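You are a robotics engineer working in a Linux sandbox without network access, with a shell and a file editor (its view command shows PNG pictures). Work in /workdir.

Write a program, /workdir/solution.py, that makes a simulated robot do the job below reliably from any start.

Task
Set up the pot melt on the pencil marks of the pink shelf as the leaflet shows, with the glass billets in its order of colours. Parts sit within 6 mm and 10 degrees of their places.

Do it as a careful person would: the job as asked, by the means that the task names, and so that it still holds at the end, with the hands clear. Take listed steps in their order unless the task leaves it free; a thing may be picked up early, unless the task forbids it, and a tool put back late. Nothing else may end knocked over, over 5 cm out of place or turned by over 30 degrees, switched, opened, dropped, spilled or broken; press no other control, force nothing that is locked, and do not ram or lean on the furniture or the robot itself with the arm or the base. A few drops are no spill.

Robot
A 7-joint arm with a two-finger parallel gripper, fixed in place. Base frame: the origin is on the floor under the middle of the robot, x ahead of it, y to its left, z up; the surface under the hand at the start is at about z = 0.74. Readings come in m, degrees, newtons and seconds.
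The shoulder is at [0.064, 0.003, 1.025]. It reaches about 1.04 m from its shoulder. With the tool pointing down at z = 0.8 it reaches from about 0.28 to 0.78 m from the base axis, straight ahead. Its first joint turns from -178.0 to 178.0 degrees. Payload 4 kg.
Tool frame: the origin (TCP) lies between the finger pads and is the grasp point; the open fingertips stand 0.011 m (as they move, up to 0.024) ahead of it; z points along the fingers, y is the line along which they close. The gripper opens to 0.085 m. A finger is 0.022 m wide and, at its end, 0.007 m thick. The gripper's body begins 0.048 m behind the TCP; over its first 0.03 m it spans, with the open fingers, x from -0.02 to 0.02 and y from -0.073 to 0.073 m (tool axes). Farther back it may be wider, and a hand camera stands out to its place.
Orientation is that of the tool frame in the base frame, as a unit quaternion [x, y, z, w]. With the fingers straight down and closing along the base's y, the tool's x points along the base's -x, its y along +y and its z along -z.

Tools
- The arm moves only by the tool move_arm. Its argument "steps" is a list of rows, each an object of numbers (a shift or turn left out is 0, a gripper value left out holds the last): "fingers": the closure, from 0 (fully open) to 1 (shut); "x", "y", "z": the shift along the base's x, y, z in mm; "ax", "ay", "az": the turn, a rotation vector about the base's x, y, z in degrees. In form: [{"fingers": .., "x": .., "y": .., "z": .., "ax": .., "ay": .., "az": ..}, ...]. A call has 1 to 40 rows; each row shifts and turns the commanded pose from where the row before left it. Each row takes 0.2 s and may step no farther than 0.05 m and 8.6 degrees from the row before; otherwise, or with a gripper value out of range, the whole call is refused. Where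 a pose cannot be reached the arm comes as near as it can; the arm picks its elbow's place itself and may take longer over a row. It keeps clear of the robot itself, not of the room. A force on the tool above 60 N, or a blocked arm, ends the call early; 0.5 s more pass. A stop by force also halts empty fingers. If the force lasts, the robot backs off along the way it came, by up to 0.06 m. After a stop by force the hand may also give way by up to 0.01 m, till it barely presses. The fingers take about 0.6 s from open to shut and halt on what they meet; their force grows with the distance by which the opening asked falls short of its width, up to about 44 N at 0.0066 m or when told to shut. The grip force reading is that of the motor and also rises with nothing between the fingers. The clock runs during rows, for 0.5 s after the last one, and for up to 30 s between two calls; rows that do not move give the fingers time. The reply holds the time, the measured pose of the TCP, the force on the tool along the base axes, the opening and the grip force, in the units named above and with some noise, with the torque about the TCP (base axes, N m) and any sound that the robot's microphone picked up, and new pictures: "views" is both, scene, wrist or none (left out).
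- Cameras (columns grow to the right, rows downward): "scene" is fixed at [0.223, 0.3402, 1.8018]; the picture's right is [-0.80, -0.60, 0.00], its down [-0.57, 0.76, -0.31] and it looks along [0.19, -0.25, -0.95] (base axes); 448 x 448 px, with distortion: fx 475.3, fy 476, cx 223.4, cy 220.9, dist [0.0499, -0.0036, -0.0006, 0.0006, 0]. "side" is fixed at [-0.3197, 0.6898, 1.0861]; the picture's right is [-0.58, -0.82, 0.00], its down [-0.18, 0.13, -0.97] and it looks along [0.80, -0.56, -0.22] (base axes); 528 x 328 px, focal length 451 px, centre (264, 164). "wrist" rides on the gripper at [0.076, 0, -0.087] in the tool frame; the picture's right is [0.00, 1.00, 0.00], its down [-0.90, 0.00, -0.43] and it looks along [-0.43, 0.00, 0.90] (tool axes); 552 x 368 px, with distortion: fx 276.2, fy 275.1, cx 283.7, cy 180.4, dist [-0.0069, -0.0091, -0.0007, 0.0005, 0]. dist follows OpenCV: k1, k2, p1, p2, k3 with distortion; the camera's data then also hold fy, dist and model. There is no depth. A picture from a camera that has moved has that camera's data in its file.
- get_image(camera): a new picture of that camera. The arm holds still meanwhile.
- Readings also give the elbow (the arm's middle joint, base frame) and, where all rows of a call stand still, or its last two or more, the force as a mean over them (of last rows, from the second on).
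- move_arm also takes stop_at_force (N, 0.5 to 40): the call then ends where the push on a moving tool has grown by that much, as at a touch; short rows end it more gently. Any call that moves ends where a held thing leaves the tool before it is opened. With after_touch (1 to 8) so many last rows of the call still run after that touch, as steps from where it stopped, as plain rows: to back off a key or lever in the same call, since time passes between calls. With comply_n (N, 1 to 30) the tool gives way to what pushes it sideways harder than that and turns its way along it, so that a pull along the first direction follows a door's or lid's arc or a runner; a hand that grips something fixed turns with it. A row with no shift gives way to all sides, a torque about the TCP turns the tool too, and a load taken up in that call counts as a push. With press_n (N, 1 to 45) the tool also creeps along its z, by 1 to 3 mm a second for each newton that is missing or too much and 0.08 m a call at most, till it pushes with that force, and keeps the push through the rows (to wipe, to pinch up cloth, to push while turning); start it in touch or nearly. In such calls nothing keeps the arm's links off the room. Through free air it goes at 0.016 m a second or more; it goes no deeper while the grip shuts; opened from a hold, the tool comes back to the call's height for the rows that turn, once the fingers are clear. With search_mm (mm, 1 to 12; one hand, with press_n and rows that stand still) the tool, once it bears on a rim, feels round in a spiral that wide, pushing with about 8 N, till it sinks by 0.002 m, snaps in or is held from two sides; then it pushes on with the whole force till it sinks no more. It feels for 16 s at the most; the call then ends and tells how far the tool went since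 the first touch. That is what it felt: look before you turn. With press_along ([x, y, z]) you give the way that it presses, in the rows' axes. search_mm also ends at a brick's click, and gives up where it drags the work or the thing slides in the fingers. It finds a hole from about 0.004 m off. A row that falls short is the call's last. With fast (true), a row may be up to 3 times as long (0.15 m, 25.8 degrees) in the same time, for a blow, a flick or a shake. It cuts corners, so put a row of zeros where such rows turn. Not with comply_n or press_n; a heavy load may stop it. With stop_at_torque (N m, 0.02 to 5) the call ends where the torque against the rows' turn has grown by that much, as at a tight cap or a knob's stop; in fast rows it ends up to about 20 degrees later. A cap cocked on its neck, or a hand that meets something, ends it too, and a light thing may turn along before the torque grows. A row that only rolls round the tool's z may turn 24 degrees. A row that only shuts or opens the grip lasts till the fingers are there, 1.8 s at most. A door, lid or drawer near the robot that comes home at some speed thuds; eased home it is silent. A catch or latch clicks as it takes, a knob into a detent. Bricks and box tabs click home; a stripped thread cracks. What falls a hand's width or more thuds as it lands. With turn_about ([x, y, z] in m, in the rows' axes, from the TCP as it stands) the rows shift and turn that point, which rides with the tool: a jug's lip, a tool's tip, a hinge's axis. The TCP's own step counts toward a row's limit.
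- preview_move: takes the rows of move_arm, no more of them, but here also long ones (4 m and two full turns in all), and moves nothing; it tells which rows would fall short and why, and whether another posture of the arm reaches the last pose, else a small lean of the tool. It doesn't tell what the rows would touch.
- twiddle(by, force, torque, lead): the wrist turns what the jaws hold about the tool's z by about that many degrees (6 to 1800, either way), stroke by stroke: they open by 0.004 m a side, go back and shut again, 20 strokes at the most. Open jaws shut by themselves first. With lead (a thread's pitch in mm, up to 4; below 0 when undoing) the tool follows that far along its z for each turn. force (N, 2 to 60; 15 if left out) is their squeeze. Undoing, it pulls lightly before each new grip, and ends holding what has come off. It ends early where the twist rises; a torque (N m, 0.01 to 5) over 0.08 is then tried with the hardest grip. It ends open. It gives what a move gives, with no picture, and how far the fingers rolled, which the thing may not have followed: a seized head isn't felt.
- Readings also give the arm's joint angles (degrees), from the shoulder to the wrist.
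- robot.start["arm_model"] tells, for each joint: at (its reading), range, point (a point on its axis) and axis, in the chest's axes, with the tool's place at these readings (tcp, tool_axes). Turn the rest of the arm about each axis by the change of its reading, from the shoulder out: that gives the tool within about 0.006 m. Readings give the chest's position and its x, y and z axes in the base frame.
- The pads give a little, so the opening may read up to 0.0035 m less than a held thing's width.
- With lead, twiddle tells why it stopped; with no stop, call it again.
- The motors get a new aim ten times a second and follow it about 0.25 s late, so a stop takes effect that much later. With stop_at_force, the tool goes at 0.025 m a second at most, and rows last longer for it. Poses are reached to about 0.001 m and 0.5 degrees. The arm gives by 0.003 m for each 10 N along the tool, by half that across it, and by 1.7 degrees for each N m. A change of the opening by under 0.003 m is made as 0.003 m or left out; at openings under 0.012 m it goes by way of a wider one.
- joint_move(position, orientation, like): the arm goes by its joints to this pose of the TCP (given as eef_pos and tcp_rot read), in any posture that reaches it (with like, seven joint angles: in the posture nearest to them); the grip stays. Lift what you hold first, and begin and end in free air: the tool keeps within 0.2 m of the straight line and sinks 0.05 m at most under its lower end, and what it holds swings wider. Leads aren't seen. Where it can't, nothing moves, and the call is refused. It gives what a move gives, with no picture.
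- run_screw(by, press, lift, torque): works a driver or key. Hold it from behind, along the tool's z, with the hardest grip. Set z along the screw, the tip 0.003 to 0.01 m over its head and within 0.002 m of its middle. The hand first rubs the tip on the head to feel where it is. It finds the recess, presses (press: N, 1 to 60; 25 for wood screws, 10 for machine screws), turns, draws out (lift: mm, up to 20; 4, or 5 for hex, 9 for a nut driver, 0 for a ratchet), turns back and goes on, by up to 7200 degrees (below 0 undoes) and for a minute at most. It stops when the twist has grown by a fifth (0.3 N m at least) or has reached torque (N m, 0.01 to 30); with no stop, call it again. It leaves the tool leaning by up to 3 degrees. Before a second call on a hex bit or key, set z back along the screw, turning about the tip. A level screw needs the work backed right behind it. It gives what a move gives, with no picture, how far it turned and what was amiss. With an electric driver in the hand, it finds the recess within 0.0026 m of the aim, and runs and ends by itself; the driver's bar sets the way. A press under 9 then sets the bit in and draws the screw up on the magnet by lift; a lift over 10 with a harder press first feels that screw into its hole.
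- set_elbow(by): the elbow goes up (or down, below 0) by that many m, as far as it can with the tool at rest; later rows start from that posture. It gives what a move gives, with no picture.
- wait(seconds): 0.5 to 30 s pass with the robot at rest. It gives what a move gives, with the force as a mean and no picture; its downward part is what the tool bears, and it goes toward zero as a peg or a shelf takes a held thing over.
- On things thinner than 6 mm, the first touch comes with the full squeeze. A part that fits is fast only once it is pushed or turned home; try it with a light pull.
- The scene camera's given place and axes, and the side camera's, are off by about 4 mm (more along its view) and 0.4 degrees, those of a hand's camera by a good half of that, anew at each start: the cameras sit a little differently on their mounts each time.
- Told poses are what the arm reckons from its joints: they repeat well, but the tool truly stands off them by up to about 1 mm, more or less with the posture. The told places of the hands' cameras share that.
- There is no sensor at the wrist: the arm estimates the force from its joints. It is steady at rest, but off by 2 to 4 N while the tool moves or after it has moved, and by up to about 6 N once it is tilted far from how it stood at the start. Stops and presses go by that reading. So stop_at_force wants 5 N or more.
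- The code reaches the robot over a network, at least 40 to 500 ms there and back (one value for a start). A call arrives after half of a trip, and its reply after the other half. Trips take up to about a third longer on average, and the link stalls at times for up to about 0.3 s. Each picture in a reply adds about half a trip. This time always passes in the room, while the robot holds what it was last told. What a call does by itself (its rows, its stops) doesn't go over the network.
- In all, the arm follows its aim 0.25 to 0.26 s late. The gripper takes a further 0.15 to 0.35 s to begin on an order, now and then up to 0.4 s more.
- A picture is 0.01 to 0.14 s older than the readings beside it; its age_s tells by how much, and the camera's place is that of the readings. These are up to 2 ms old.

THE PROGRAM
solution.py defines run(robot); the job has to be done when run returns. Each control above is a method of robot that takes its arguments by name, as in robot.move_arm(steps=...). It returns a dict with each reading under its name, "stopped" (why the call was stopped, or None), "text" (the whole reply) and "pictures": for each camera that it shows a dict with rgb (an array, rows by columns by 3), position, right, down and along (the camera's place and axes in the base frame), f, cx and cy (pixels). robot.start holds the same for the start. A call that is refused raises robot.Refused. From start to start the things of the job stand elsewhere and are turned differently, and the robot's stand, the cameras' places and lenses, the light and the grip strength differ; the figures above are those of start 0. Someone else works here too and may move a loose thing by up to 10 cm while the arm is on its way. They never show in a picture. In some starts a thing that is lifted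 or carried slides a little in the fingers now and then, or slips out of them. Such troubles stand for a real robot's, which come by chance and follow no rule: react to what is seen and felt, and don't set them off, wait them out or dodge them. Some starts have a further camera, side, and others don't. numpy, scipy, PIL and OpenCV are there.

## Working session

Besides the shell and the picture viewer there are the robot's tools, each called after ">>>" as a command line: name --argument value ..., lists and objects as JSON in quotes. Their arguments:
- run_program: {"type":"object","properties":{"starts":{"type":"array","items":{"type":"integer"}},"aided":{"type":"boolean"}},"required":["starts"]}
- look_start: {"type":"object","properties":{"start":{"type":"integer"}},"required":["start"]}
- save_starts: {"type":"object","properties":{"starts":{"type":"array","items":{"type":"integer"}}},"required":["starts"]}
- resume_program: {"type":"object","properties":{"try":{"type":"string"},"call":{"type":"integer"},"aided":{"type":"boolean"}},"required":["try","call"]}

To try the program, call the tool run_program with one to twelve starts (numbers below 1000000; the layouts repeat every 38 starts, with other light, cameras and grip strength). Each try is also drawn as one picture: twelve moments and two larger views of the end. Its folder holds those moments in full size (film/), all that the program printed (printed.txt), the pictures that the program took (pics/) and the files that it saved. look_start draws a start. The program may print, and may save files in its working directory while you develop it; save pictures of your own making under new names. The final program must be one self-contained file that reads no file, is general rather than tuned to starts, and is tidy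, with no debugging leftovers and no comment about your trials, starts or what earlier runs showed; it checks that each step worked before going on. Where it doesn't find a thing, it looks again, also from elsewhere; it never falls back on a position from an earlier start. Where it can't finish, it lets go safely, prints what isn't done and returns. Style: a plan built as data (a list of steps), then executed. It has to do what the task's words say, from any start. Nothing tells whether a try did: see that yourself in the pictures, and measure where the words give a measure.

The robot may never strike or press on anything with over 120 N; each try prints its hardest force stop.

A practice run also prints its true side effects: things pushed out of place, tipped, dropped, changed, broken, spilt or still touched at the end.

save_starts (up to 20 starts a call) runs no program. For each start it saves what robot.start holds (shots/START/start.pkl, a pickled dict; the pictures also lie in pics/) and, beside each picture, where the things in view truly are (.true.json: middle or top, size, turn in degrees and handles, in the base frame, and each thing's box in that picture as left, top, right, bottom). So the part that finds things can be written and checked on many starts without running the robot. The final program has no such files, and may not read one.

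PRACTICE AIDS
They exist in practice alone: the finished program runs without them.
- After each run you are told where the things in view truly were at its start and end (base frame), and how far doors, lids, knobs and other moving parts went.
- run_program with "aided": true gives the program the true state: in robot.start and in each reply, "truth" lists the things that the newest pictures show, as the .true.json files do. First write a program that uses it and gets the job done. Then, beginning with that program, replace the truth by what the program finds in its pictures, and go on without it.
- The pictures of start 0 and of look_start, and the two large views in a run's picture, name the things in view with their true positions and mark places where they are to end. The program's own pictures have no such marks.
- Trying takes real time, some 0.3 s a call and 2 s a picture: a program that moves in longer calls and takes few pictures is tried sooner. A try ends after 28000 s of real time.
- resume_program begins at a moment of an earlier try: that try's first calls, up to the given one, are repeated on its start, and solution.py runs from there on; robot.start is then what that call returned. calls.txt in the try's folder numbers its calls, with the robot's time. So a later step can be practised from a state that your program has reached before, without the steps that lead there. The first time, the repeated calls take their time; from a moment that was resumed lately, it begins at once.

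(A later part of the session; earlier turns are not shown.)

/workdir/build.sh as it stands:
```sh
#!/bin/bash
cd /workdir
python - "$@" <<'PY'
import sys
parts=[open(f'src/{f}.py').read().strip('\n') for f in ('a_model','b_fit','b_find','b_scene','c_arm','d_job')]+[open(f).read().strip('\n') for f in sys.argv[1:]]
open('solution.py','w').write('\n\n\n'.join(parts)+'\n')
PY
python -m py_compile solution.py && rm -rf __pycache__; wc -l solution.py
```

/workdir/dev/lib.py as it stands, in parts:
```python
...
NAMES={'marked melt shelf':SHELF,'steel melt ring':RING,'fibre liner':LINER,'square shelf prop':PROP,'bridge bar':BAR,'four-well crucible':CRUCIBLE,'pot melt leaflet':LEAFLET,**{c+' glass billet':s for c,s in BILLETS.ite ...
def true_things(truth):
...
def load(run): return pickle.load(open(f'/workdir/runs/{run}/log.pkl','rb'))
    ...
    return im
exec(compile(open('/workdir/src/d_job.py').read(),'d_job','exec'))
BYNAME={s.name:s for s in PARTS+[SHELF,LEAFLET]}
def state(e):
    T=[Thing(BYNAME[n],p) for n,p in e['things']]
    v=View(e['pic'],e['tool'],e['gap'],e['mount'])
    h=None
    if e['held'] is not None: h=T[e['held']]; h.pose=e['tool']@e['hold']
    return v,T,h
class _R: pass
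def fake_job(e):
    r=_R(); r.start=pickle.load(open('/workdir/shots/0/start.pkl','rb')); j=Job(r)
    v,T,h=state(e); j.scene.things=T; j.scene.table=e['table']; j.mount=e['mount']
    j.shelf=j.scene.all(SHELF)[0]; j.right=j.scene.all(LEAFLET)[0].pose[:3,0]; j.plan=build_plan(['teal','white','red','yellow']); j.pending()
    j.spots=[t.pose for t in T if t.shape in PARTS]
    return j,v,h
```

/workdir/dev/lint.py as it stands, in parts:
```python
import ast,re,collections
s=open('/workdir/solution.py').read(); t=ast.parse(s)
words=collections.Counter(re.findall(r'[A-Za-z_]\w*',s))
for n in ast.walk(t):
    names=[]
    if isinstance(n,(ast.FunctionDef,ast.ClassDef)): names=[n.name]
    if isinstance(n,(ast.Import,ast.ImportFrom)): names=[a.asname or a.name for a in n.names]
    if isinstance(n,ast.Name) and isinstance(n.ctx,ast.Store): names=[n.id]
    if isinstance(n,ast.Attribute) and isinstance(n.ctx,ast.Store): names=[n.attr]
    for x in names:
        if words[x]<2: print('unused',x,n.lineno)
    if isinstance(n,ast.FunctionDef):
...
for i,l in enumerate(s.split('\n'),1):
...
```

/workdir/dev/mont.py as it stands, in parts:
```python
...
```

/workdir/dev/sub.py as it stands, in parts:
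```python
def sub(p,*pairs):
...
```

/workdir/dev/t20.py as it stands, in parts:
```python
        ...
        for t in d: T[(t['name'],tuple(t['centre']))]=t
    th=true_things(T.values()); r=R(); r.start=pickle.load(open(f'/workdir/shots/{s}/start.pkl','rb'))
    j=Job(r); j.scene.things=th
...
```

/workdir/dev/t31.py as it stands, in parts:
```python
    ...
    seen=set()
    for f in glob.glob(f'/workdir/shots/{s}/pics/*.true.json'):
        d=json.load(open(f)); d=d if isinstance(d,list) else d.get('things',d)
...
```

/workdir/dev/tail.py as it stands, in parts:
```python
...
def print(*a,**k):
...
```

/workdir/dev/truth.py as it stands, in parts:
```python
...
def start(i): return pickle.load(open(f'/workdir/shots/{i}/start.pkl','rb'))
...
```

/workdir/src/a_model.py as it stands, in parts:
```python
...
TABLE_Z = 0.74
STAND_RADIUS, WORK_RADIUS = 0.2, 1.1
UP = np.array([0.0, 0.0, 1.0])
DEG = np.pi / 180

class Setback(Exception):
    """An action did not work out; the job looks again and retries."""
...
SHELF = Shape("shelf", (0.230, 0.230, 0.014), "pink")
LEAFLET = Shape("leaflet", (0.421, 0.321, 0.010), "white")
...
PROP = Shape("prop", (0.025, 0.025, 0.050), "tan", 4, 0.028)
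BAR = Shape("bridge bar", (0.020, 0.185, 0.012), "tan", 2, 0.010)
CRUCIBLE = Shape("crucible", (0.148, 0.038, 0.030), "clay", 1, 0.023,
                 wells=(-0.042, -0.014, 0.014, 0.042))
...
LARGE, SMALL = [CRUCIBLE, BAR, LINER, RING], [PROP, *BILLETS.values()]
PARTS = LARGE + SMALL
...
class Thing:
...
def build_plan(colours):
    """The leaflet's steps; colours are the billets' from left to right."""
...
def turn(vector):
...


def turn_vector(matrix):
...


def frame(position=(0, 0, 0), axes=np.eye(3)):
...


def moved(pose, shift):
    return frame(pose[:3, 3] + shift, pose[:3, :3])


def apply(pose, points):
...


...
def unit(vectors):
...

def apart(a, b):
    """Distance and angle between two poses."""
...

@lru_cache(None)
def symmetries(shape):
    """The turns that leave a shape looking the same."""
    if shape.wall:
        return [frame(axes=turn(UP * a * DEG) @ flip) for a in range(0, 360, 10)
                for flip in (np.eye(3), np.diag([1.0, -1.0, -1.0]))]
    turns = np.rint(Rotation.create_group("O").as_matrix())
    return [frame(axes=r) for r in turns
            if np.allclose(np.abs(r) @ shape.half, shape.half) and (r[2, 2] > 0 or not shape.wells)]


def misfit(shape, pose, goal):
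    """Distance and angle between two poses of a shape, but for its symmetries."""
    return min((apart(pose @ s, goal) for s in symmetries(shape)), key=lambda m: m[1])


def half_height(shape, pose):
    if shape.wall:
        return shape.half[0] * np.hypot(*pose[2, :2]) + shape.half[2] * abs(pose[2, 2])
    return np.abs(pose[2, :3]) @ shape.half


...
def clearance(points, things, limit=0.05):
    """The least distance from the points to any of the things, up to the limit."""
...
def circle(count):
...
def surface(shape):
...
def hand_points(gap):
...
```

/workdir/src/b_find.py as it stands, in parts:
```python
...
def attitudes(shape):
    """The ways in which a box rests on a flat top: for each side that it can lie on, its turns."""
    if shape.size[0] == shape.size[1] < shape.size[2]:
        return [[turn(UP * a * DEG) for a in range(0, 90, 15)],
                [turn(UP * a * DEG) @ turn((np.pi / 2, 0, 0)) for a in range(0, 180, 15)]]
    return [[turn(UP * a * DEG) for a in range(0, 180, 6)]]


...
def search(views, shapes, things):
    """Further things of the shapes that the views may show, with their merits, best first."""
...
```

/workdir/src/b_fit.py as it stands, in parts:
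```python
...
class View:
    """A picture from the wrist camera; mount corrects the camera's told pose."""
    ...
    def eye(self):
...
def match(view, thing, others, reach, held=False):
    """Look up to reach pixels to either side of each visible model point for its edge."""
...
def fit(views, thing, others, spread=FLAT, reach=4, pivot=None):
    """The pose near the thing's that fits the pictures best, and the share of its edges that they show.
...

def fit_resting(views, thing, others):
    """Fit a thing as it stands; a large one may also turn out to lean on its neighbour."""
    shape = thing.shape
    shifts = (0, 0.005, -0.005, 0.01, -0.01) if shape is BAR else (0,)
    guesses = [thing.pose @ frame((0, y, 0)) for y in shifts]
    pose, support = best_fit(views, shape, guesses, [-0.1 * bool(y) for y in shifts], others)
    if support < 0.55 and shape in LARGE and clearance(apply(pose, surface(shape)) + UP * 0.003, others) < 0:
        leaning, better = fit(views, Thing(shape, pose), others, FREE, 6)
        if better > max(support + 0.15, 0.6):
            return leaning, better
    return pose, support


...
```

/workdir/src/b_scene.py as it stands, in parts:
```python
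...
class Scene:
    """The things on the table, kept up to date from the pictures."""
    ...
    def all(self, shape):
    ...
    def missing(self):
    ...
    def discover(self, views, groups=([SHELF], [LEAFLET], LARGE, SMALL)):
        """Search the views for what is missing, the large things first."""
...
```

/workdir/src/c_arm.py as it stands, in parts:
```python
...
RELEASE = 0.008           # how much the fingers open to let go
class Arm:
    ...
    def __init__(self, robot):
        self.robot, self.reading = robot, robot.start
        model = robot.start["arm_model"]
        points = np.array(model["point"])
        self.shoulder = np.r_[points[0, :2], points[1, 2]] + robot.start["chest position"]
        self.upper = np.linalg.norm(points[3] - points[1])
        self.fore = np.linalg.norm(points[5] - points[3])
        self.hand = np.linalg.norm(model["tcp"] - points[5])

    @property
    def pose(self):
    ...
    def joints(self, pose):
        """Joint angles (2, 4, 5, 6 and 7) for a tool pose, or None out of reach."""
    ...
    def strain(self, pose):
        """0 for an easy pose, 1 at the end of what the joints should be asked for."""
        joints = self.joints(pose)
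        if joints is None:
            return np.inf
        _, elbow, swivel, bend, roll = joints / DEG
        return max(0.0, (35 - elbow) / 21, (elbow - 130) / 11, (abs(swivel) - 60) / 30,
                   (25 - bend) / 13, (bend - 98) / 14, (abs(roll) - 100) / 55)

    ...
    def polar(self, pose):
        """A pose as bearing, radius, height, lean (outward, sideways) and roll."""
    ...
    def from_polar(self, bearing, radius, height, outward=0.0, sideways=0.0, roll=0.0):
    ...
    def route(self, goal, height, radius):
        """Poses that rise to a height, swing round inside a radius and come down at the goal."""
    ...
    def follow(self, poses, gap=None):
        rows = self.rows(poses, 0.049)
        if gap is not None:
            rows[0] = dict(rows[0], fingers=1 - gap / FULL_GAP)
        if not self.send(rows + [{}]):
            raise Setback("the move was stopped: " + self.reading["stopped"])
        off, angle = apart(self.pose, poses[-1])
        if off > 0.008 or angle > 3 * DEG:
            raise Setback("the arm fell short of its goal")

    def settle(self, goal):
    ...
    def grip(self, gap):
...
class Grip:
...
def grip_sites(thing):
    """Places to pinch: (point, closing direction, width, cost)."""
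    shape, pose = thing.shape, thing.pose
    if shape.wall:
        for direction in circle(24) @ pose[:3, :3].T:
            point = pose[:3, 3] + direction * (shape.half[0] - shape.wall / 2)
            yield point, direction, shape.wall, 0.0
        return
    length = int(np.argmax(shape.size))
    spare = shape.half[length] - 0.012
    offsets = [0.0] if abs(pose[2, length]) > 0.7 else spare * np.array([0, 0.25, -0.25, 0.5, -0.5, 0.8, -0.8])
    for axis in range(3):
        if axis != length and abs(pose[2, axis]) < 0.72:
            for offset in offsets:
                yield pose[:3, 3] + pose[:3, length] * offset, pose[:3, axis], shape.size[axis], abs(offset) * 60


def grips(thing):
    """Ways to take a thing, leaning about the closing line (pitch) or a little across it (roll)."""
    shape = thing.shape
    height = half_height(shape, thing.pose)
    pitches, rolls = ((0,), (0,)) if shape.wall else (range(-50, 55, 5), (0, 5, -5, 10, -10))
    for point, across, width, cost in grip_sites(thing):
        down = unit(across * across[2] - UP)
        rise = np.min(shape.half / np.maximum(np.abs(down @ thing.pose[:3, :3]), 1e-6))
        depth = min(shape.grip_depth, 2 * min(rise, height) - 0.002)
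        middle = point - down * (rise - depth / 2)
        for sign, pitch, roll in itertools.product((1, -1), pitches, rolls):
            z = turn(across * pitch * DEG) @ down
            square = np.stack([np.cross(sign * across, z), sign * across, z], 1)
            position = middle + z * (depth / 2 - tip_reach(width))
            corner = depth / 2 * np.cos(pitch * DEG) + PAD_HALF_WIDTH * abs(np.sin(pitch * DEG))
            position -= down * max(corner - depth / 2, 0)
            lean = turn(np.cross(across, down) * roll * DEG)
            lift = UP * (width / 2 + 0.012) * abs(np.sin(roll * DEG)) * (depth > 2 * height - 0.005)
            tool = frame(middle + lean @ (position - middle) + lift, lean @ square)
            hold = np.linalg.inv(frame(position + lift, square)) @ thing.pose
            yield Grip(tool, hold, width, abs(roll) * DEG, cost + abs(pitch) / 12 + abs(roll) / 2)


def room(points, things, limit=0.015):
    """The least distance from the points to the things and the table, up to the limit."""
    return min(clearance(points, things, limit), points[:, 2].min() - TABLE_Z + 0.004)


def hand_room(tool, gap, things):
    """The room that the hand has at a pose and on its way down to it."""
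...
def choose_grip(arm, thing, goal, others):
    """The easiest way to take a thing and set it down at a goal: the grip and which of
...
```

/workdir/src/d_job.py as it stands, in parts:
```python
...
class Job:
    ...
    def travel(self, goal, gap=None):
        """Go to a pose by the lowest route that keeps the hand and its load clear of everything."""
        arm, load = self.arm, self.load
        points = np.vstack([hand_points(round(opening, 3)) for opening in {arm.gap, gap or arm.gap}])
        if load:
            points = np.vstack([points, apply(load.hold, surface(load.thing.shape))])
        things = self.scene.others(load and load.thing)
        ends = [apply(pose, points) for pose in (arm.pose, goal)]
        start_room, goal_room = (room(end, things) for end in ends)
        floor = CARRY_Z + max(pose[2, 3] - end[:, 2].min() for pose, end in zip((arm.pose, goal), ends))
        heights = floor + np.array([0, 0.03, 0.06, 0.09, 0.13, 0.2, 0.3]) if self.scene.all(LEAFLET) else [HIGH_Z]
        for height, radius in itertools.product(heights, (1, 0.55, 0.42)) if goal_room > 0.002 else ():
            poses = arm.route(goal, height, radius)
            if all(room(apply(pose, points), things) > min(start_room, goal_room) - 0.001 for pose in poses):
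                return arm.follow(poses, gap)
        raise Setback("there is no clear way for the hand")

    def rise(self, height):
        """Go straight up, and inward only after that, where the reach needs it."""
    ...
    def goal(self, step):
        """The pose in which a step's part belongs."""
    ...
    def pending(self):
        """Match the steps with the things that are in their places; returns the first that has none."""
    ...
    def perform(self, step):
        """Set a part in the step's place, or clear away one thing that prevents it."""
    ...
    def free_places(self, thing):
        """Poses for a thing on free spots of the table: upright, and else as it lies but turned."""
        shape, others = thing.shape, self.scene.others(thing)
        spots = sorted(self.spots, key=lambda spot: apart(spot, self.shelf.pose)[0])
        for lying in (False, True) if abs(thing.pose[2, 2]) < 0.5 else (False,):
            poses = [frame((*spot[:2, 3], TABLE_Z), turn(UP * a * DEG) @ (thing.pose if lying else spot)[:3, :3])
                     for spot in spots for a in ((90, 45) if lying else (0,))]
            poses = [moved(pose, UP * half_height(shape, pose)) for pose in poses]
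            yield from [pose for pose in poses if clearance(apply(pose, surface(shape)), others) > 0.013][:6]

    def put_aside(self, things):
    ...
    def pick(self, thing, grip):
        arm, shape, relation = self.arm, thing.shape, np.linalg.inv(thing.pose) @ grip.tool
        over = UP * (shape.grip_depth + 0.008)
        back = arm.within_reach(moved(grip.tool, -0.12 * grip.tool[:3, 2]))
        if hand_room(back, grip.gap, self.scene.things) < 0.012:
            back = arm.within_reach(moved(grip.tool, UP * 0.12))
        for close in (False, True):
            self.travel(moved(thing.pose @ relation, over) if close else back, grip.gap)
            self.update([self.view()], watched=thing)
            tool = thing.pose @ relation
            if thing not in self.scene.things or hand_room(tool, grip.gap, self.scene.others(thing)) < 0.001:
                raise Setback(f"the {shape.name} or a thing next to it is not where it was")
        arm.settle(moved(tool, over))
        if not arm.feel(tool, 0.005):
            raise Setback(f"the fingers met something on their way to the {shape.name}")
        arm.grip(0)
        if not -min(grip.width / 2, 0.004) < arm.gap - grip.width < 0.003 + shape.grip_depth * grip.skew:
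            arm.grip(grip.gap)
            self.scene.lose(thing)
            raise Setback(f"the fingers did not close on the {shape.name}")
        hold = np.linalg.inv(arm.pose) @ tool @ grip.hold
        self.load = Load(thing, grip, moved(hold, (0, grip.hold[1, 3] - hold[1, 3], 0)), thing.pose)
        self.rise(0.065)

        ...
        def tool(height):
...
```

```bash
cd /workdir; cat > dev/x_tail.py <<'E'
import pickle,re
def run(robot):
    j=Job(robot); arm=j.arm; rng=np.random.default_rng(0); out=[]
    print(robot.start['arm_model'])
    while len(out)<500:
        lean=rng.uniform(0,60)*DEG; d=rng.uniform(-np.pi,np.pi)
        p=arm.from_polar(rng.uniform(-50,115)*DEG,rng.uniform(0.17,0.45),rng.uniform(0.755,0.9),lean*np.cos(d),lean*np.sin(d),rng.uniform(-170,170)*DEG)
        if arm.strain(p)>1 or room(apply(p,hand_points(0.04)),[])<0.002: continue
        poses=arm.route(p,1.0,1); k=int(np.ceil(len(poses)/24)); poses=poses[::-1][::k][::-1]
        rows=[]; last=arm.pose
        for q in poses:
            v=np.r_[(q[:3,3]-last[:3,3])*1000,turn_vector(q@np.linalg.inv(last))/DEG]; last=q
            rows.append(dict(zip(("x","y","z","ax","ay","az"),map(float,v))))
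        try: r=robot.preview_move(steps=rows)
        except robot.Refused as x: print(x); continue
        out.append((p,poses,r['text'])); 
    pickle.dump((out,arm.shoulder,arm.hand),open('map.pkl','wb'))
E
./build.sh dev/x_tail.py
```

```text
1490 solution.py
```

>>> resume_program --try "016_start164" --call 97

```text
start 164: the program ran to its end; ended at 314 s after 500 calls; force stops 0; side effects: none; picture: runs/018_start164/film.png
truly, at the start (base frame, m): marked melt shelf middle [0.411, 0.324, 0.747], turned -46.0 degrees; steel melt ring middle [0.144, 0.434, 0.752], turned -22.0 degrees; fibre liner middle [0.464, 0.058, 0.759], turned -58.0 degrees; square shelf prop middle [0.2, 0.3, 0.765], turned 29.0 degrees; square shelf prop middle [0.189, 0.616, 0.765], turned -139.0 degrees; square shelf prop middle [0.628, 0.067, 0.765], turned 147.0 degrees; square shelf prop middle [0.648, 0.273, 0.765], turned -61.0 degrees; bridge bar middle [0.154, 0.705, 0.746], turned -37.0 degrees; bridge bar middle [0.279, 0.542, 0.746], turned 6.0 degrees; four-well crucible middle [0.659, 0.148, 0.755], turned 152.0 degrees; teal glass billet middle [0.593, 0.241, 0.764], turned 173.0 degrees; white glass billet middle [0.504, 0.217, 0.764], turned -130.0 degrees; red glass billet middle [0.602, -0.06, 0.764], turned -21.0 degrees; yellow glass billet middle [0.751, 0.292, 0.764], turned 89.0 degrees; pot melt leaflet middle [0.625, 0.553, 0.873], turned -39.0 degrees
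truly, at the end (base frame, m): marked melt shelf middle [0.411, 0.324, 0.747], turned -46.0 degrees; steel melt ring middle [0.41, 0.324, 0.766], turned 92.0 degrees; fibre liner middle [0.409, 0.324, 0.773], turned -144.0 degrees; square shelf prop middle [0.17, 0.279, 0.752], turned 85.0 degrees; square shelf prop middle [0.189, 0.616, 0.765], turned -139.0 degrees; square shelf prop middle [0.628, 0.067, 0.765], turned 147.0 degrees; square shelf prop middle [0.648, 0.273, 0.765], turned -61.0 degrees; bridge bar middle [0.154, 0.705, 0.746], turned -37.0 degrees; bridge bar middle [0.279, 0.542, 0.746], turned 6.0 degrees; four-well crucible middle [0.659, 0.148, 0.755], turned 152.0 degrees; teal glass billet middle [0.593, 0.241, 0.764], turned 173.0 degrees; white glass billet middle [0.504, 0.217, 0.764], turned -130.0 degrees; red glass billet middle [0.602, -0.06, 0.764], turned -21.0 degrees; yellow glass billet middle [0.751, 0.292, 0.764], turned 89.0 degrees; pot melt leaflet middle [0.625, 0.553, 0.873], turned -39.0 degrees
{'at': [43.73, 14.55, -3.15, 83.32, 0.81, 82.18, 133.13], 'range': [[-175.0, 175.0], [-126.0, 126.0], [-175.0, 175.0], [2.0, 145.0], [-175.0, 175.0], [-117.0, 117.0], [-175.0, 175.0]], 'point': [[0.06, 0.0, -0.1284], [0.0637, -0.0039, 0.0], [0.1063, 0.028, 0.2036], [0.1399, 0.069, 0.4073], [0.2764, 0.224, 0.379], [0.348, 0.3008, 0.3645], [0.3478, 0.3008, 0.197]], 'axis': [[0.0, 0.0, 1.0], [-0.6912, 0.7226, 0.0], [-0.1816, -0.1737, -0.9679], [-0.7286, 0.6848, 0.0138], [-0.6771, -0.7231, 0.1366], [-0.73, 0.6835, -0.0002], [0.0002, 0.0005, 1.0]], 'slides': [False, False, False, False, False, False, False], 'tcp': [0.3478, 0.3007, 0.055], 'tool_axes': [[-1.0, -0.0003, 0.0002], [-0.0003, 1.0, -0.0005], [-0.0002, -0.0005, -1.0]]}
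```

```bash
cd /workdir/dev; cat > t48.py <<'E'
from lib import *
import re,collections
out,sh,hand=pickle.load(open('/workdir/runs/018_start164/map.pkl','rb'))
print(sh,hand)
j,_,_=fake_job(load('016_start164')[26]); arm=j.arm
C=collections.Counter(); P=[]
for p,poses,t in out:
    why=re.findall(r'row \d+: ([a-z \'\d]+)',t); C[why[0] if why else t[:30]]+=1
    m=re.search(r'short: rows? (\d+)',t)
    P.append((p,poses,int(m.group(1))-1 if m else None,why[0] if why else ''))
print(C)
pts=hand_points(0.04)
im=np.full((900,1500,3),255,np.uint8)
for p,poses,k,why in P:
    if k is not None and 'body' not in why: 
        print(why,k,len(poses),np.round(arm.joints(poses[k])/DEG),np.round(arm.polar(poses[k])[:3],2)); continue
    for q,bad in ([(p,0)] if k is None else [(poses[k],1)]):
        w=apply(q,pts[q[2,2]*0+apply(q,pts)[:,2]<1.3]); i=np.hypot(w[:,0],w[:,1]).argmin(); c=w[i]
        col=(0,0,255) if bad else (0,160,0)
        cv2.circle(im,(int(450-c[1]*1400),int(600-c[0]*1400)),3,col,-1)
        cv2.circle(im,(int(900+np.hypot(*c[:2])*1400),int(850-(c[2]-0.7)*1400)),3,col,-1)
for r in (0.1,0.2,0.3): cv2.circle(im,(450,600),int(r*1400),(200,200,200)); cv2.line(im,(900+int(r*1400),0),(900+int(r*1400),900),(200,200,200))
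for z in (0.74,0.8,0.9,1.0,1.1): cv2.line(im,(900,int(850-(z-0.7)*1400)),(1500,int(850-(z-0.7)*1400)),(200,200,200))
cv2.imwrite('/workdir/v/m1.png',im)
E
python t48.py | head -40
```

```text
[0.06 0.   1.02] 0.30950008077543373
Counter({'every row is in reach': 482, "the arm would meet the robot's body": 12, 'joint 6 at its end ': 6})
joint 6 at its end  11 17 [ 48.  58.   7. 119.  84.] [1.56 0.4  1.  ]
joint 6 at its end  14 21 [ 49.  52.   4. 118.  18.] [1.73 0.43 1.  ]
joint 6 at its end  13 19 [ 50.  57.  -7. 121. -94.] [-0.43  0.4   1.  ]
joint 6 at its end  15 22 [ 51.  51. -11. 120. -42.] [0.51 0.43 1.  ]
joint 6 at its end  13 19 [  52.   47.    8.  122. -116.] [-0.03  0.44  1.  ]
joint 6 at its end  17 21 [ 48.  64.  -9. 120.  61.] [-0.6   0.37  1.  ]
```

View /workdir/v/m1.png

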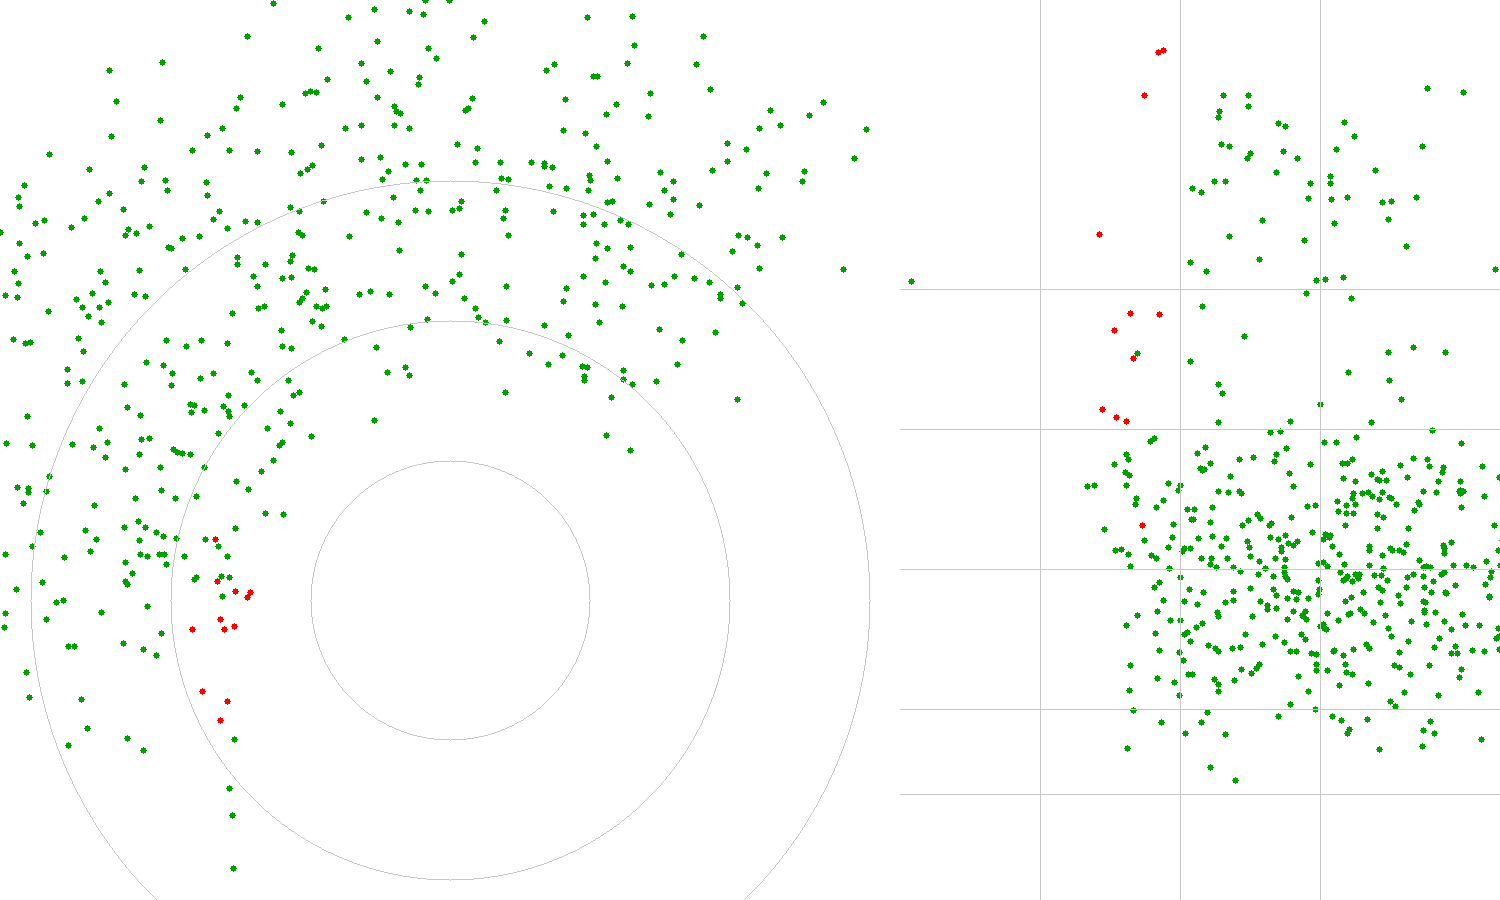

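```bash
cd /workdir; cp -r src /tmp/src_bak16; cat > /tmp/e.py <<'E'
import sys; sys.path.insert(0,'/workdir/dev')
from sub import sub
sub('src/a_model.py',
('''STAND_RADIUS, WORK_RADIUS = 0.2, 1.1
''','''STAND_RADIUS, WORK_RADIUS = 0.2, 1.1
BODY_AXIS = np.array([-0.05, 0.0])   # the robot's body lies within STAND_RADIUS of this
'''),
('''def half_height(shape, pose):''','''@lru_cache(None)
def stances(shape):
    """The turns from upright to the ways in which a shape can rest; a long box's last is on its end."""
    if shape in SMALL:
        return [np.eye(3), turn((np.pi / 2, 0, 0))]
    if shape in (BAR, CRUCIBLE):
        along_y = turn(UP * np.pi / 2 * (shape.size[0] > shape.size[1]))
        return [np.eye(3), turn((0, np.pi / 2, 0)) @ along_y, turn((np.pi / 2, 0, 0)) @ along_y]
    return [np.eye(3)]


def is_upright(thing):
    return any((thing.pose @ s)[2, 2] > 0.5 for s in symmetries(thing.shape))


def is_on_end(thing):
    return not thing.shape.wall and abs(thing.pose[2, np.argmax(thing.shape.size)]) > 0.7


def half_height(shape, pose):'''))
sub('src/b_find.py',
('''    """The ways in which a box rests on a flat top: for each side that it can lie on, its turns."""
    if shape.size[0] == shape.size[1] < shape.size[2]:
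        return [[turn(UP * a * DEG) for a in range(0, 90, 15)],
                [turn(UP * a * DEG) @ turn((np.pi / 2, 0, 0)) for a in range(0, 180, 15)]]
    return [[turn(UP * a * DEG) for a in range(0, 180, 6)]]
''','''    """For each stance of a box, the headings to try."""
    result = []
    for stance in stances(shape):
        a, b, _ = np.abs(stance) @ shape.size
        headings = range(0, 180, 6) if max(a, b) > 0.1 else range(0, 90 if np.isclose(a, b) else 180, 15)
        result.append([turn(UP * heading * DEG) @ stance for heading in headings])
    return result
'''))
sub('src/b_fit.py',
('''    shifts = (0, 0.005, -0.005, 0.01, -0.01) if shape is BAR else (0,)
''','''    shifts = (0, 0.005, -0.005, 0.01, -0.01) if shape is BAR and not is_on_end(thing) else (0,)
'''),
('''    if support < 0.55 and shape in LARGE''','''    if shape.wells and is_turned_over(views, Thing(shape, pose), others):
        pose, support = fit(views, Thing(shape, pose @ TURN_OVER), others)
    if support < 0.55 and shape in LARGE'''),
('''def fit_resting(views, thing, others):''','''def is_turned_over(views, thing, others):
    """Whether the wells show on the face opposite theirs, or fail to show on their own."""
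    shown = [sum(len(found.points) * (found.support - 0.4)
                 for found in (match(view, Thing(thing.shape, pose), others, 2) for view in views))
             for pose in (thing.pose, thing.pose @ TURN_OVER)]
    return shown[1] > shown[0] + 8


def fit_resting(views, thing, others):'''))
sub('src/a_model.py',
('''def moved(pose, shift):''','''TURN_OVER = frame(axes=np.diag([1.0, -1.0, -1.0]))


def moved(pose, shift):'''),
('''        return [frame(axes=turn(UP * a * DEG) @ flip) for a in range(0, 360, 10)
                for flip in (np.eye(3), np.diag([1.0, -1.0, -1.0]))]
''','''        return [frame(axes=turn(UP * a * DEG)) @ flip for a in range(0, 360, 10) for flip in (frame(), TURN_OVER)]
'''))
sub('src/c_arm.py',
('''        self.hand = np.linalg.norm(model["tcp"] - points[5])
''','''        self.hand = np.linalg.norm(model["tcp"] - points[5])
        self.missed = []      # poses that it turned out not to reach
'''),
('''        if joints is None:
            return np.inf
''','''        if joints is None or any(np.all(np.less(apart(pose, other), (0.13, 20 * DEG))) for other in self.missed):
            return np.inf
'''),
('''        if off > 0.008 or angle > 3 * DEG:
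''','''        if off > 0.008 or angle > 3 * DEG:
            self.missed.append(poses[-1])
'''),
('''    """Places to pinch: (point, closing direction, width, cost)."""''','''    """Places to pinch: (point, closing direction, direction of approach, width, cost)."""'''),
('''            yield point, direction, shape.wall, 0.0
''','''            yield point, direction, unit(direction * direction[2] - UP), shape.wall, 0.0
'''),
('''    offsets = [0.0] if abs(pose[2, length]) > 0.7 else spare * np.array([0, 0.25, -0.25, 0.5, -0.5, 0.8, -0.8])
    for axis in range(3):
        if axis != length and abs(pose[2, axis]) < 0.72:
            for offset in offsets:
                yield pose[:3, 3] + pose[:3, length] * offset, pose[:3, axis], shape.size[axis], abs(offset) * 60
''','''    offsets = [0.0] if is_on_end(thing) else spare * np.array([0, 0.25, -0.25, 0.5, -0.5, 0.8, -0.8])
    for axis, across in enumerate(pose[:3, :3].T):
        if axis != length and abs(across[2]) < 0.72:
            approaches = [unit(across * across[2] - UP)]
            if shape in LARGE and is_on_end(thing):   # at its middle, from the side
                approaches = [side * np.cross(across, pose[:3, length]) for side in (1, -1)]
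            for offset, approach in itertools.product(offsets, approaches):
                yield pose[:3, 3] + pose[:3, length] * offset, across, approach, shape.size[axis], abs(offset) * 60
'''),
('''    for point, across, width, cost in grip_sites(thing):
        down = unit(across * across[2] - UP)
''','''    for point, across, down, width, cost in grip_sites(thing):
'''),
('''            yield Grip(tool, hold, width, abs(roll) * DEG, cost + abs(pitch) / 12 + abs(roll) / 2)
''','''            if tool[2, 2] < -np.cos(52 * DEG):
                yield Grip(tool, hold, width, abs(roll) * DEG, cost + abs(pitch) / 12 + abs(roll) / 2)
'''),
('''    """The least distance from the points to the things and the table, up to the limit."""
    return min(clearance(points, things, limit), points[:, 2].min() - TABLE_Z + 0.004)
''','''    """The least distance from the points to the things, the table and the robot's body, up to the limit."""
    return min(clearance(points, things, limit), points[:, 2].min() - TABLE_Z + 0.004,
               np.linalg.norm(points[:, :2] - BODY_AXIS, axis=1).min() - STAND_RADIUS)
'''))
sub('src/d_job.py',
('''        raise Setback("there is no clear way for the hand")''','''        arm.missed.append(goal)
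        raise Setback("there is no clear way for the hand")'''),
('''        """Poses for a thing on free spots of the table: upright, and else as it lies but turned."""
        shape, others = thing.shape, self.scene.others(thing)
        spots = sorted(self.spots, key=lambda spot: apart(spot, self.shelf.pose)[0])
        for lying in (False, True) if abs(thing.pose[2, 2]) < 0.5 else (False,):
            poses = [frame((*spot[:2, 3], TABLE_Z), turn(UP * a * DEG) @ (thing.pose if lying else spot)[:3, :3])
                     for spot in spots for a in ((90, 45) if lying else (0,))]
            poses = [moved(pose, UP * half_height(shape, pose)) for pose in poses]
            yield from [pose for pose in poses if clearance(apply(pose, surface(shape)), others) > 0.013][:6]
''','''        """Poses for a thing on free spots of the table: upright; failing that, a long one on its end,
        from which the next grip can right it; failing that, as it lies but turned."""
        shape, others = thing.shape, self.scene.others(thing)
        spots = sorted(self.spots, key=lambda spot: apart(spot, self.shelf.pose)[0])
        ways = [[(spot, spot[:3, :3]) for spot in spots]]
        if not is_upright(thing):
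            if shape in (BAR, CRUCIBLE) and not is_on_end(thing):
                ways += [[(spot, turn(UP * (self.arm.polar(spot)[0] + a * DEG)) @ stances(shape)[-1])
                          for spot in spots for a in angles] for angles in ((0, 180), (90, 270))]
            ways.append([(spot, turn(UP * a * DEG) @ thing.pose[:3, :3]) for spot in spots for a in (90, 45)])
        for way in ways:
            poses = [frame((*spot[:2, 3], TABLE_Z + half_height(shape, frame(axes=axes))), axes)
                     for spot, axes in way]
            yield from [pose for pose in poses if clearance(apply(pose, surface(shape)), others) > 0.013][:8]
'''),
('''            if thing not in self.scene.things or hand_room(tool, grip.gap, self.scene.others(thing)) < 0.001:
''','''            if thing not in self.scene.things or apart(tool, grip.tool)[1] > 30 * DEG \\
                    or hand_room(tool, grip.gap, self.scene.others(thing)) < 0.001:
'''),
('''        if load:
            self.arm.grip(load.grip.width + RELEASE)
        self.rise(0.1)
''','''        if load:
            self.arm.grip(load.grip.width + RELEASE)
        self.rise(0.13 if load and is_on_end(load.thing) and load.thing.shape in LARGE else 0.1)
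'''))
E
python /tmp/e.py; ./build.sh; python dev/lint.py | head -8
cd dev; cat > t49.py <<'E'
# wells test: margin for all views of crucibles; true flips
from lib import *
def gain(views,pose,others):
    return [sum(len(f.points)*(f.support-0.4) for f in (match(v,Thing(CRUCIBLE,p),others,2) for v in views)) for p in (pose,pose@TURN_OVER)]
G=[]
for run in sorted(glob.glob('/workdir/runs/01[3-6]_*'))[int(sys.argv[1])::2]:
    name=os.path.basename(run); L=load(name)
    for k,e in enumerate(L):
        v,T,h=state(e); c=[t for t in T if t.shape is CRUCIBLE and t is not h]
        tr=[t for t in e['truth'] if 'cruc' in t['name']]
        if not c or not tr or tr[0]['tilt']>5: continue
        c=c[0]; o=[t for t in T if t is not c]
        if np.linalg.norm(c.pose[:3,3]-tr[0]['centre'])>0.008 or match(v,c,o,2).share<0.2: continue
        p,s=fit([v],c,o); a,b=gain([v],p,o); G.append(a-b)
        if a-b<-3: print(name,k,e['tag'],round(a-b,1),round(s,2),round(c.pose[2,3],3))
print(len(G),np.percentile(G,[0,1,5,25,50]).round(1))
E
export OMP_NUM_THREADS=1 OPENBLAS_NUM_THREADS=1; python t49.py 0 & python t49.py 1; wait
```

```text
1519 solution.py
unused run 1517
['    def is_open(self):', '    def in_the_open(self, view, thing):', '                        and any(self.in_the_open(view, thing) for view in views):', '            if lost in scene.lost and step.shape.size == lost.shape.size and step.is_open():', '            for thing in self.scene.all(step.shape) if step.is_open() else ():']
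396 [-0.  -0.   4.1 12.  18.5]
386 [-0.   0.5  4.2 13.4 20.7]
```

```bash
cd /workdir/dev; cat > t50.py <<'E'
from lib import *
cv2.setNumThreads(1)
def check(sc,truth,name):
    out=[]
    for t in sc.things:
        if t.shape not in PARTS: continue
        c=[x for x in truth if NAMES.get(x['name']) is t.shape]
        if not c: out.append(f'{t.shape.name} ?'); continue
        x=min(c,key=lambda x:np.linalg.norm(x['centre']-t.pose[:3,3])); d=np.linalg.norm(x['centre']-t.pose[:3,3])
        if d>0.005 or is_upright(t)!=(x['tilt']<45): out.append(f"{t.shape.name} {d*1000:.0f}mm up={is_upright(t)}")
    return out
for run in sorted(glob.glob('/workdir/runs/01[3-6]_*'))[int(sys.argv[1])::2]:
    name=os.path.basename(run); L=load(name); first=[k for k,e in enumerate(L) if e['tag']=='pick'][0]
    E=[e for e in L[:first] if e['things']][:8]; ref=L[first]; t0=time.time()
    views=[View(e['pic'],e['tool'],e['gap'],ref['mount']) for e in E]
    truth=list({(t['name'],tuple(t['centre'])):t for e in L[:first] for t in e['truth']}.values())
    sc=Scene(); sc.table=ref['table']; sc.things=[t for t in state(ref)[1] if t.shape is SHELF]
    sc.discover(views); a=check(sc,truth,name); m=[s.name for s in sc.missing()]; t1=time.time()-t0
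    # single views, bars and crucible hidden from the scene
    b=[]; n=0
    for k,v in enumerate(views):
        s2=Scene(); s2.table=sc.table; s2.things=[t for t in state(ref)[1] if t.shape not in (BAR,CRUCIBLE)]; n0=len(s2.things)
        s2.discover([v]); s2.things=s2.things[n0:]; n+=len(s2.things); b+=[f'{k}:{x}' for x in check(s2,truth,name) if 'up=False' in x]
    if a or m or b: print(name,a,m,'| single',n,b,round(t1))
E
export OMP_NUM_THREADS=1 OPENBLAS_NUM_THREADS=1; time (python t50.py 0 & python t50.py 1; wait)
cat > t51.py <<'E'
from lib import *
L=load('016_start167')
for ks in ([50,51],[52],[53],[52,53],[54,55,56],[111],[112]):
    v,T,h=state(L[ks[0]]); sc=Scene(); sc.table=L[50]['table']; sc.things=[t for t in T if t.shape is not CRUCIBLE]
    sc.discover([state(L[k])[0] for k in ks])
    print(ks,[(t.pose[:3,3]*1000,t.pose[:3,2],t.pose[:3,0]) for t in sc.all(CRUCIBLE)])
E
python t51.py
```

```text
013_start134 [] [] | single 8 ['3:crucible 82mm up=False'] 17
014_start137 [] [] | single 10 ['7:bridge bar 4mm up=False'] 20
013_start137 [] ['teal billet'] | single 10 [] 22
015_start151 [] ['prop'] | single 5 [] 15
016_start161 [] ['bridge bar'] | single 3 [] 19
[50, 51] [(array([723.99, 201.71, 759.  ]), array([-0.65, -0.76, -0.  ]), array([-0.76,  0.65, -0.  ]))]
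[52] [(array([724.21, 202.02, 759.  ]), array([0.65, 0.76, 0.  ]), array([-0.76,  0.65, -0.  ]))]
[53] [(array([723.8 , 201.71, 759.  ]), array([0.65, 0.76, 0.  ]), array([-0.76,  0.65, -0.  ]))]
[52, 53] [(array([724.1 , 201.93, 759.  ]), array([0.65, 0.76, 0.  ]), array([-0.76,  0.65, -0.  ]))]
[54, 55, 56] [(array([723.83, 201.76, 759.  ]), array([0.65, 0.76, 0.  ]), array([-0.76,  0.65, -0.  ]))]
[111] []
[112] []
real	6m59.063s
user	13m33.154s
sys	0m1.021s
```

```bash
cd /workdir/dev; cat > t52.py <<'E'
import json,collections
from lib import *
rng=np.random.default_rng(int(sys.argv[1])); res=collections.Counter()
def sim_transfer(self,thing,goal,socket=None):
    c=choose_grip(self.arm,thing,goal(),self.scene.others(thing))
    if c:
        tool=c[0].tool; end=goal()@c[1]@np.linalg.inv(c[0].hold)
        thing.pose=goal()@c[1]; self.trace.append(f"{thing.shape.name[:4]}:{'up' if is_upright(thing) else 'end' if is_on_end(thing) else 'side'}{np.round(self.arm.polar(tool)[3:5]/DEG).astype(int).tolist()}>{np.round(self.arm.polar(end)[3:5]/DEG).astype(int).tolist()}".replace(' ',''))
    return bool(c)
Job.transfer=sim_transfer
for s in range(int(sys.argv[1]),38,2):
  for shape,how in ((CRUCIBLE,'side'),(CRUCIBLE,'over'),(BAR,'side'),(PROP,'side')):
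    T={}
    for f in glob.glob(f'/workdir/shots/{s}/pics/*.true.json'):
        d=json.load(open(f)); d=d if isinstance(d,list) else d.get('things',d)
        for t in d: T[(t['name'],tuple(t['centre']))]=t
    th=true_things(T.values()); r=_R(); r.start=pickle.load(open(f'/workdir/shots/{s}/start.pkl','rb'))
    j=Job(r); j.scene.things=th; j.trace=[]
    j.shelf=j.scene.all(SHELF)[0]; j.right=(j.scene.all(LEAFLET) or [j.shelf])[0].pose[:3,0]
    j.plan=build_plan(['teal','white','red','yellow']); j.spots=[t.pose for t in th if t.shape in PARTS]
    for st in j.plan:
        if st.shape is shape: break
        t=[t for t in j.scene.all(st.shape) if t not in [o.part for o in j.plan]][0]; t.pose=j.goal(st); st.part=t
    if shape is not CRUCIBLE:
        for o in [o for o in j.plan if o.shape is shape][:-1]:
            t=[t for t in j.scene.all(shape) if t not in [o.part for o in j.plan]][0]; t.pose=j.goal(o); o.part=t
    st=j.pending(); t=[t for t in j.scene.all(shape) if t not in [o.part for o in j.plan]][0]; p0=t.pose[:3,3].copy()
    while True:
        ax=turn(UP*rng.uniform(0,6.3))@(TURN_OVER[:3,:3] if how=='over' else stances(shape)[1])
        t.pose=frame((*(p0[:2]+rng.normal(0,0.03,2)),TABLE_Z+half_height(shape,frame(axes=ax))),ax)
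        if clearance(apply(t.pose,surface(shape)),j.scene.others(t))>0.002: break
    t0=time.time(); ok=False; p1=j.arm.polar(t.pose)[1]
    try:
        for n in range(6):
            j.perform(st); j.pending()
            if st.part: ok=True; break
    except Setback as x: j.trace.append(str(x))
    res[(shape.name,how,len(j.trace) if ok else 'FAIL')]+=1
    if not ok or len(j.trace)>3 or s<2: print(s,shape.name,how,'r%.2f'%p1,ok,' '.join(j.trace),round(time.time()-t0),flush=True)
print(sorted(res.items(),key=str))
E
export OMP_NUM_THREADS=1 OPENBLAS_NUM_THREADS=1; time (python t52.py 0 & python t52.py 1; wait)
```

```text
Traceback (most recent call last):
  File "/workdir/dev/t52.py", line 17, in <module>
    th=true_things(T.values()); r=_R(); r.start=pickle.load(open(f'/workdir/shots/{s}/start.pkl','rb'))
                                  ^^
NameError: name '_R' is not defined
Traceback (most recent call last):
  File "/workdir/dev/t52.py", line 17, in <module>
    th=true_things(T.values()); r=_R(); r.start=pickle.load(open(f'/workdir/shots/{s}/start.pkl','rb'))
                                  ^^
NameError: name '_R' is not defined

real	0m0.443s
user	0m0.731s
sys	0m0.066s
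```

```bash
cd /workdir/dev; sed -i 's/^from lib import \*/from lib import *\nfrom lib import _R/' t52.py; export OMP_NUM_THREADS=1 OPENBLAS_NUM_THREADS=1; time (python t52.py 0 & python t52.py 1; wait)
```

```text
0 crucible side r0.47 True cruc:end[-40,11]>[-50,0] cruc:up[-3,-50]>[9,39] 3
1 crucible side r0.54 True cruc:end[-32,-38]>[-40,0] cruc:up[-2,-50]>[7,39] 4
0 crucible over r0.46 True cruc:end[17,11]>[-5,-70] cruc:up[-3,50]>[9,39] 2
1 crucible over r0.51 True cruc:end[-33,10]>[-1,-55] cruc:up[-1,50]>[-8,-39] 2
0 bridge bar side r0.64 True brid:end[-7,-44]>[-45,0] brid:up[-4,-50]>[-27,29] brid:up[0,0]>[0,0] 2
0 prop side r0.55 True prop:up[-10,-44]>[2,45] 1
1 bridge bar side r0.64 True brid:end[35,-36]>[-40,0] brid:up[-2,-50]>[-39,8] brid:up[0,0]>[0,0] 3
1 prop side r0.55 True prop:up[18,36]>[2,50] 0
3 crucible side r0.72 True cruc:end[22,-33]>[-2,50] cruc:end[-2,-40]>[34,-21] cruc:end[34,-21]>[20,35] cruc:up[34,-21]>[17,47] 5
2 bridge bar side r0.74 True brid:end[28,-29]>[-2,-50] brid:end[-2,-40]>[27,-29] brid:up[34,36]>[12,38] brid:up[0,0]>[0,0] 4
3 bridge bar side r0.79 True brid:end[29,-6]>[-3,60] brid:end[-2,-40]>[34,-21] brid:up[24,44]>[15,-37] brid:up[8,-18]>[-19,5] 4
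4 crucible side r0.59 True cruc:end[6,-19]>[-3,-70] cruc:end[-2,40]>[-29,28] cruc:up[-32,-31]>[-33,31] cruc:up[0,0]>[0,0] 5
5 prop side r0.79 False the prop cannot be taken 2
8 crucible side r0.73 True cruc:end[27,13]>[-2,60] cruc:end[-1,-40]>[28,-29] cruc:end[28,-29]>[28,29] cruc:up[35,-36]>[5,40] 5
15 crucible side r0.71 True cruc:end[17,-25]>[-2,-60] cruc:end[-1,-40]>[23,-33] cruc:end[23,-33]>[32,24] cruc:up[28,-41]>[12,-38] 5
15 bridge bar side r0.66 True brid:end[24,25]>[-2,-55] brid:end[-1,40]>[28,-29] brid:up[35,36]>[-31,26] brid:up[0,0]>[0,0] 4
17 bridge bar side r0.74 True brid:end[6,25]>[-3,-65] brid:end[-2,-40]>[27,-29] brid:up[34,36]>[-32,25] brid:up[0,0]>[0,0] 4
21 crucible side r0.69 True cruc:end[18,-47]>[40,0] cruc:end[40,0]>[4,40] cruc:end[-7,-44]>[27,-36] cruc:up[29,28]>[2,50] 4
24 crucible side r0.64 True cruc:end[23,10]>[-2,-65] cruc:end[-1,-40]>[28,-29] cruc:end[28,-29]>[28,29] cruc:up[35,-36]>[-16,37] cruc:up[0,0]>[0,0] 5
21 bridge bar side r0.84 False the bridge bar cannot be taken 3
23 crucible side r0.78 True cruc:end[14,-20]>[-2,-65] cruc:end[-1,-40]>[28,-29] cruc:end[28,-29]>[28,29] cruc:up[35,-36]>[-3,40] 5
29 bridge bar side r0.68 True brid:end[24,7]>[-3,-65] brid:end[-1,-40]>[28,-29] brid:up[34,36]>[29,27] brid:up[0,0]>[0,0] 4
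35 crucible side r0.64 True cruc:end[21,-22]>[-2,60] cruc:end[-1,-40]>[33,-22] cruc:end[33,-22]>[21,34] cruc:up[33,-22]>[-12,-49] 5
[(('bridge bar', 'side', 2), 6), (('bridge bar', 'side', 3), 12), (('bridge bar', 'side', 4), 1), (('crucible', 'over', 2), 16), (('crucible', 'over', 3), 3), (('crucible', 'side', 2), 12), (('crucible', 'side', 3), 4), (('crucible', 'side', 4), 2), (('crucible', 'side', 5), 1), (('prop', 'side', 1), 18), (('prop', 'side', 2), 1)]
35 bridge bar side r0.83 False the bridge bar cannot be taken 3
[(('bridge bar', 'side', 'FAIL'), 2), (('bridge bar', 'side', 2), 5), (('bridge bar', 'side', 3), 8), (('bridge bar', 'side', 4), 4), (('crucible', 'over', 2), 18), (('crucible', 'over', 3), 1), (('crucible', 'side', 2), 8), (('crucible', 'side', 3), 6), (('crucible', 'side', 4), 5), (('prop', 'side', 'FAIL'), 1), (('prop', 'side', 1), 17), (('prop', 'side', 2), 1)]
real	2m49.244s
user	5m27.535s
sys	0m0.115s
```

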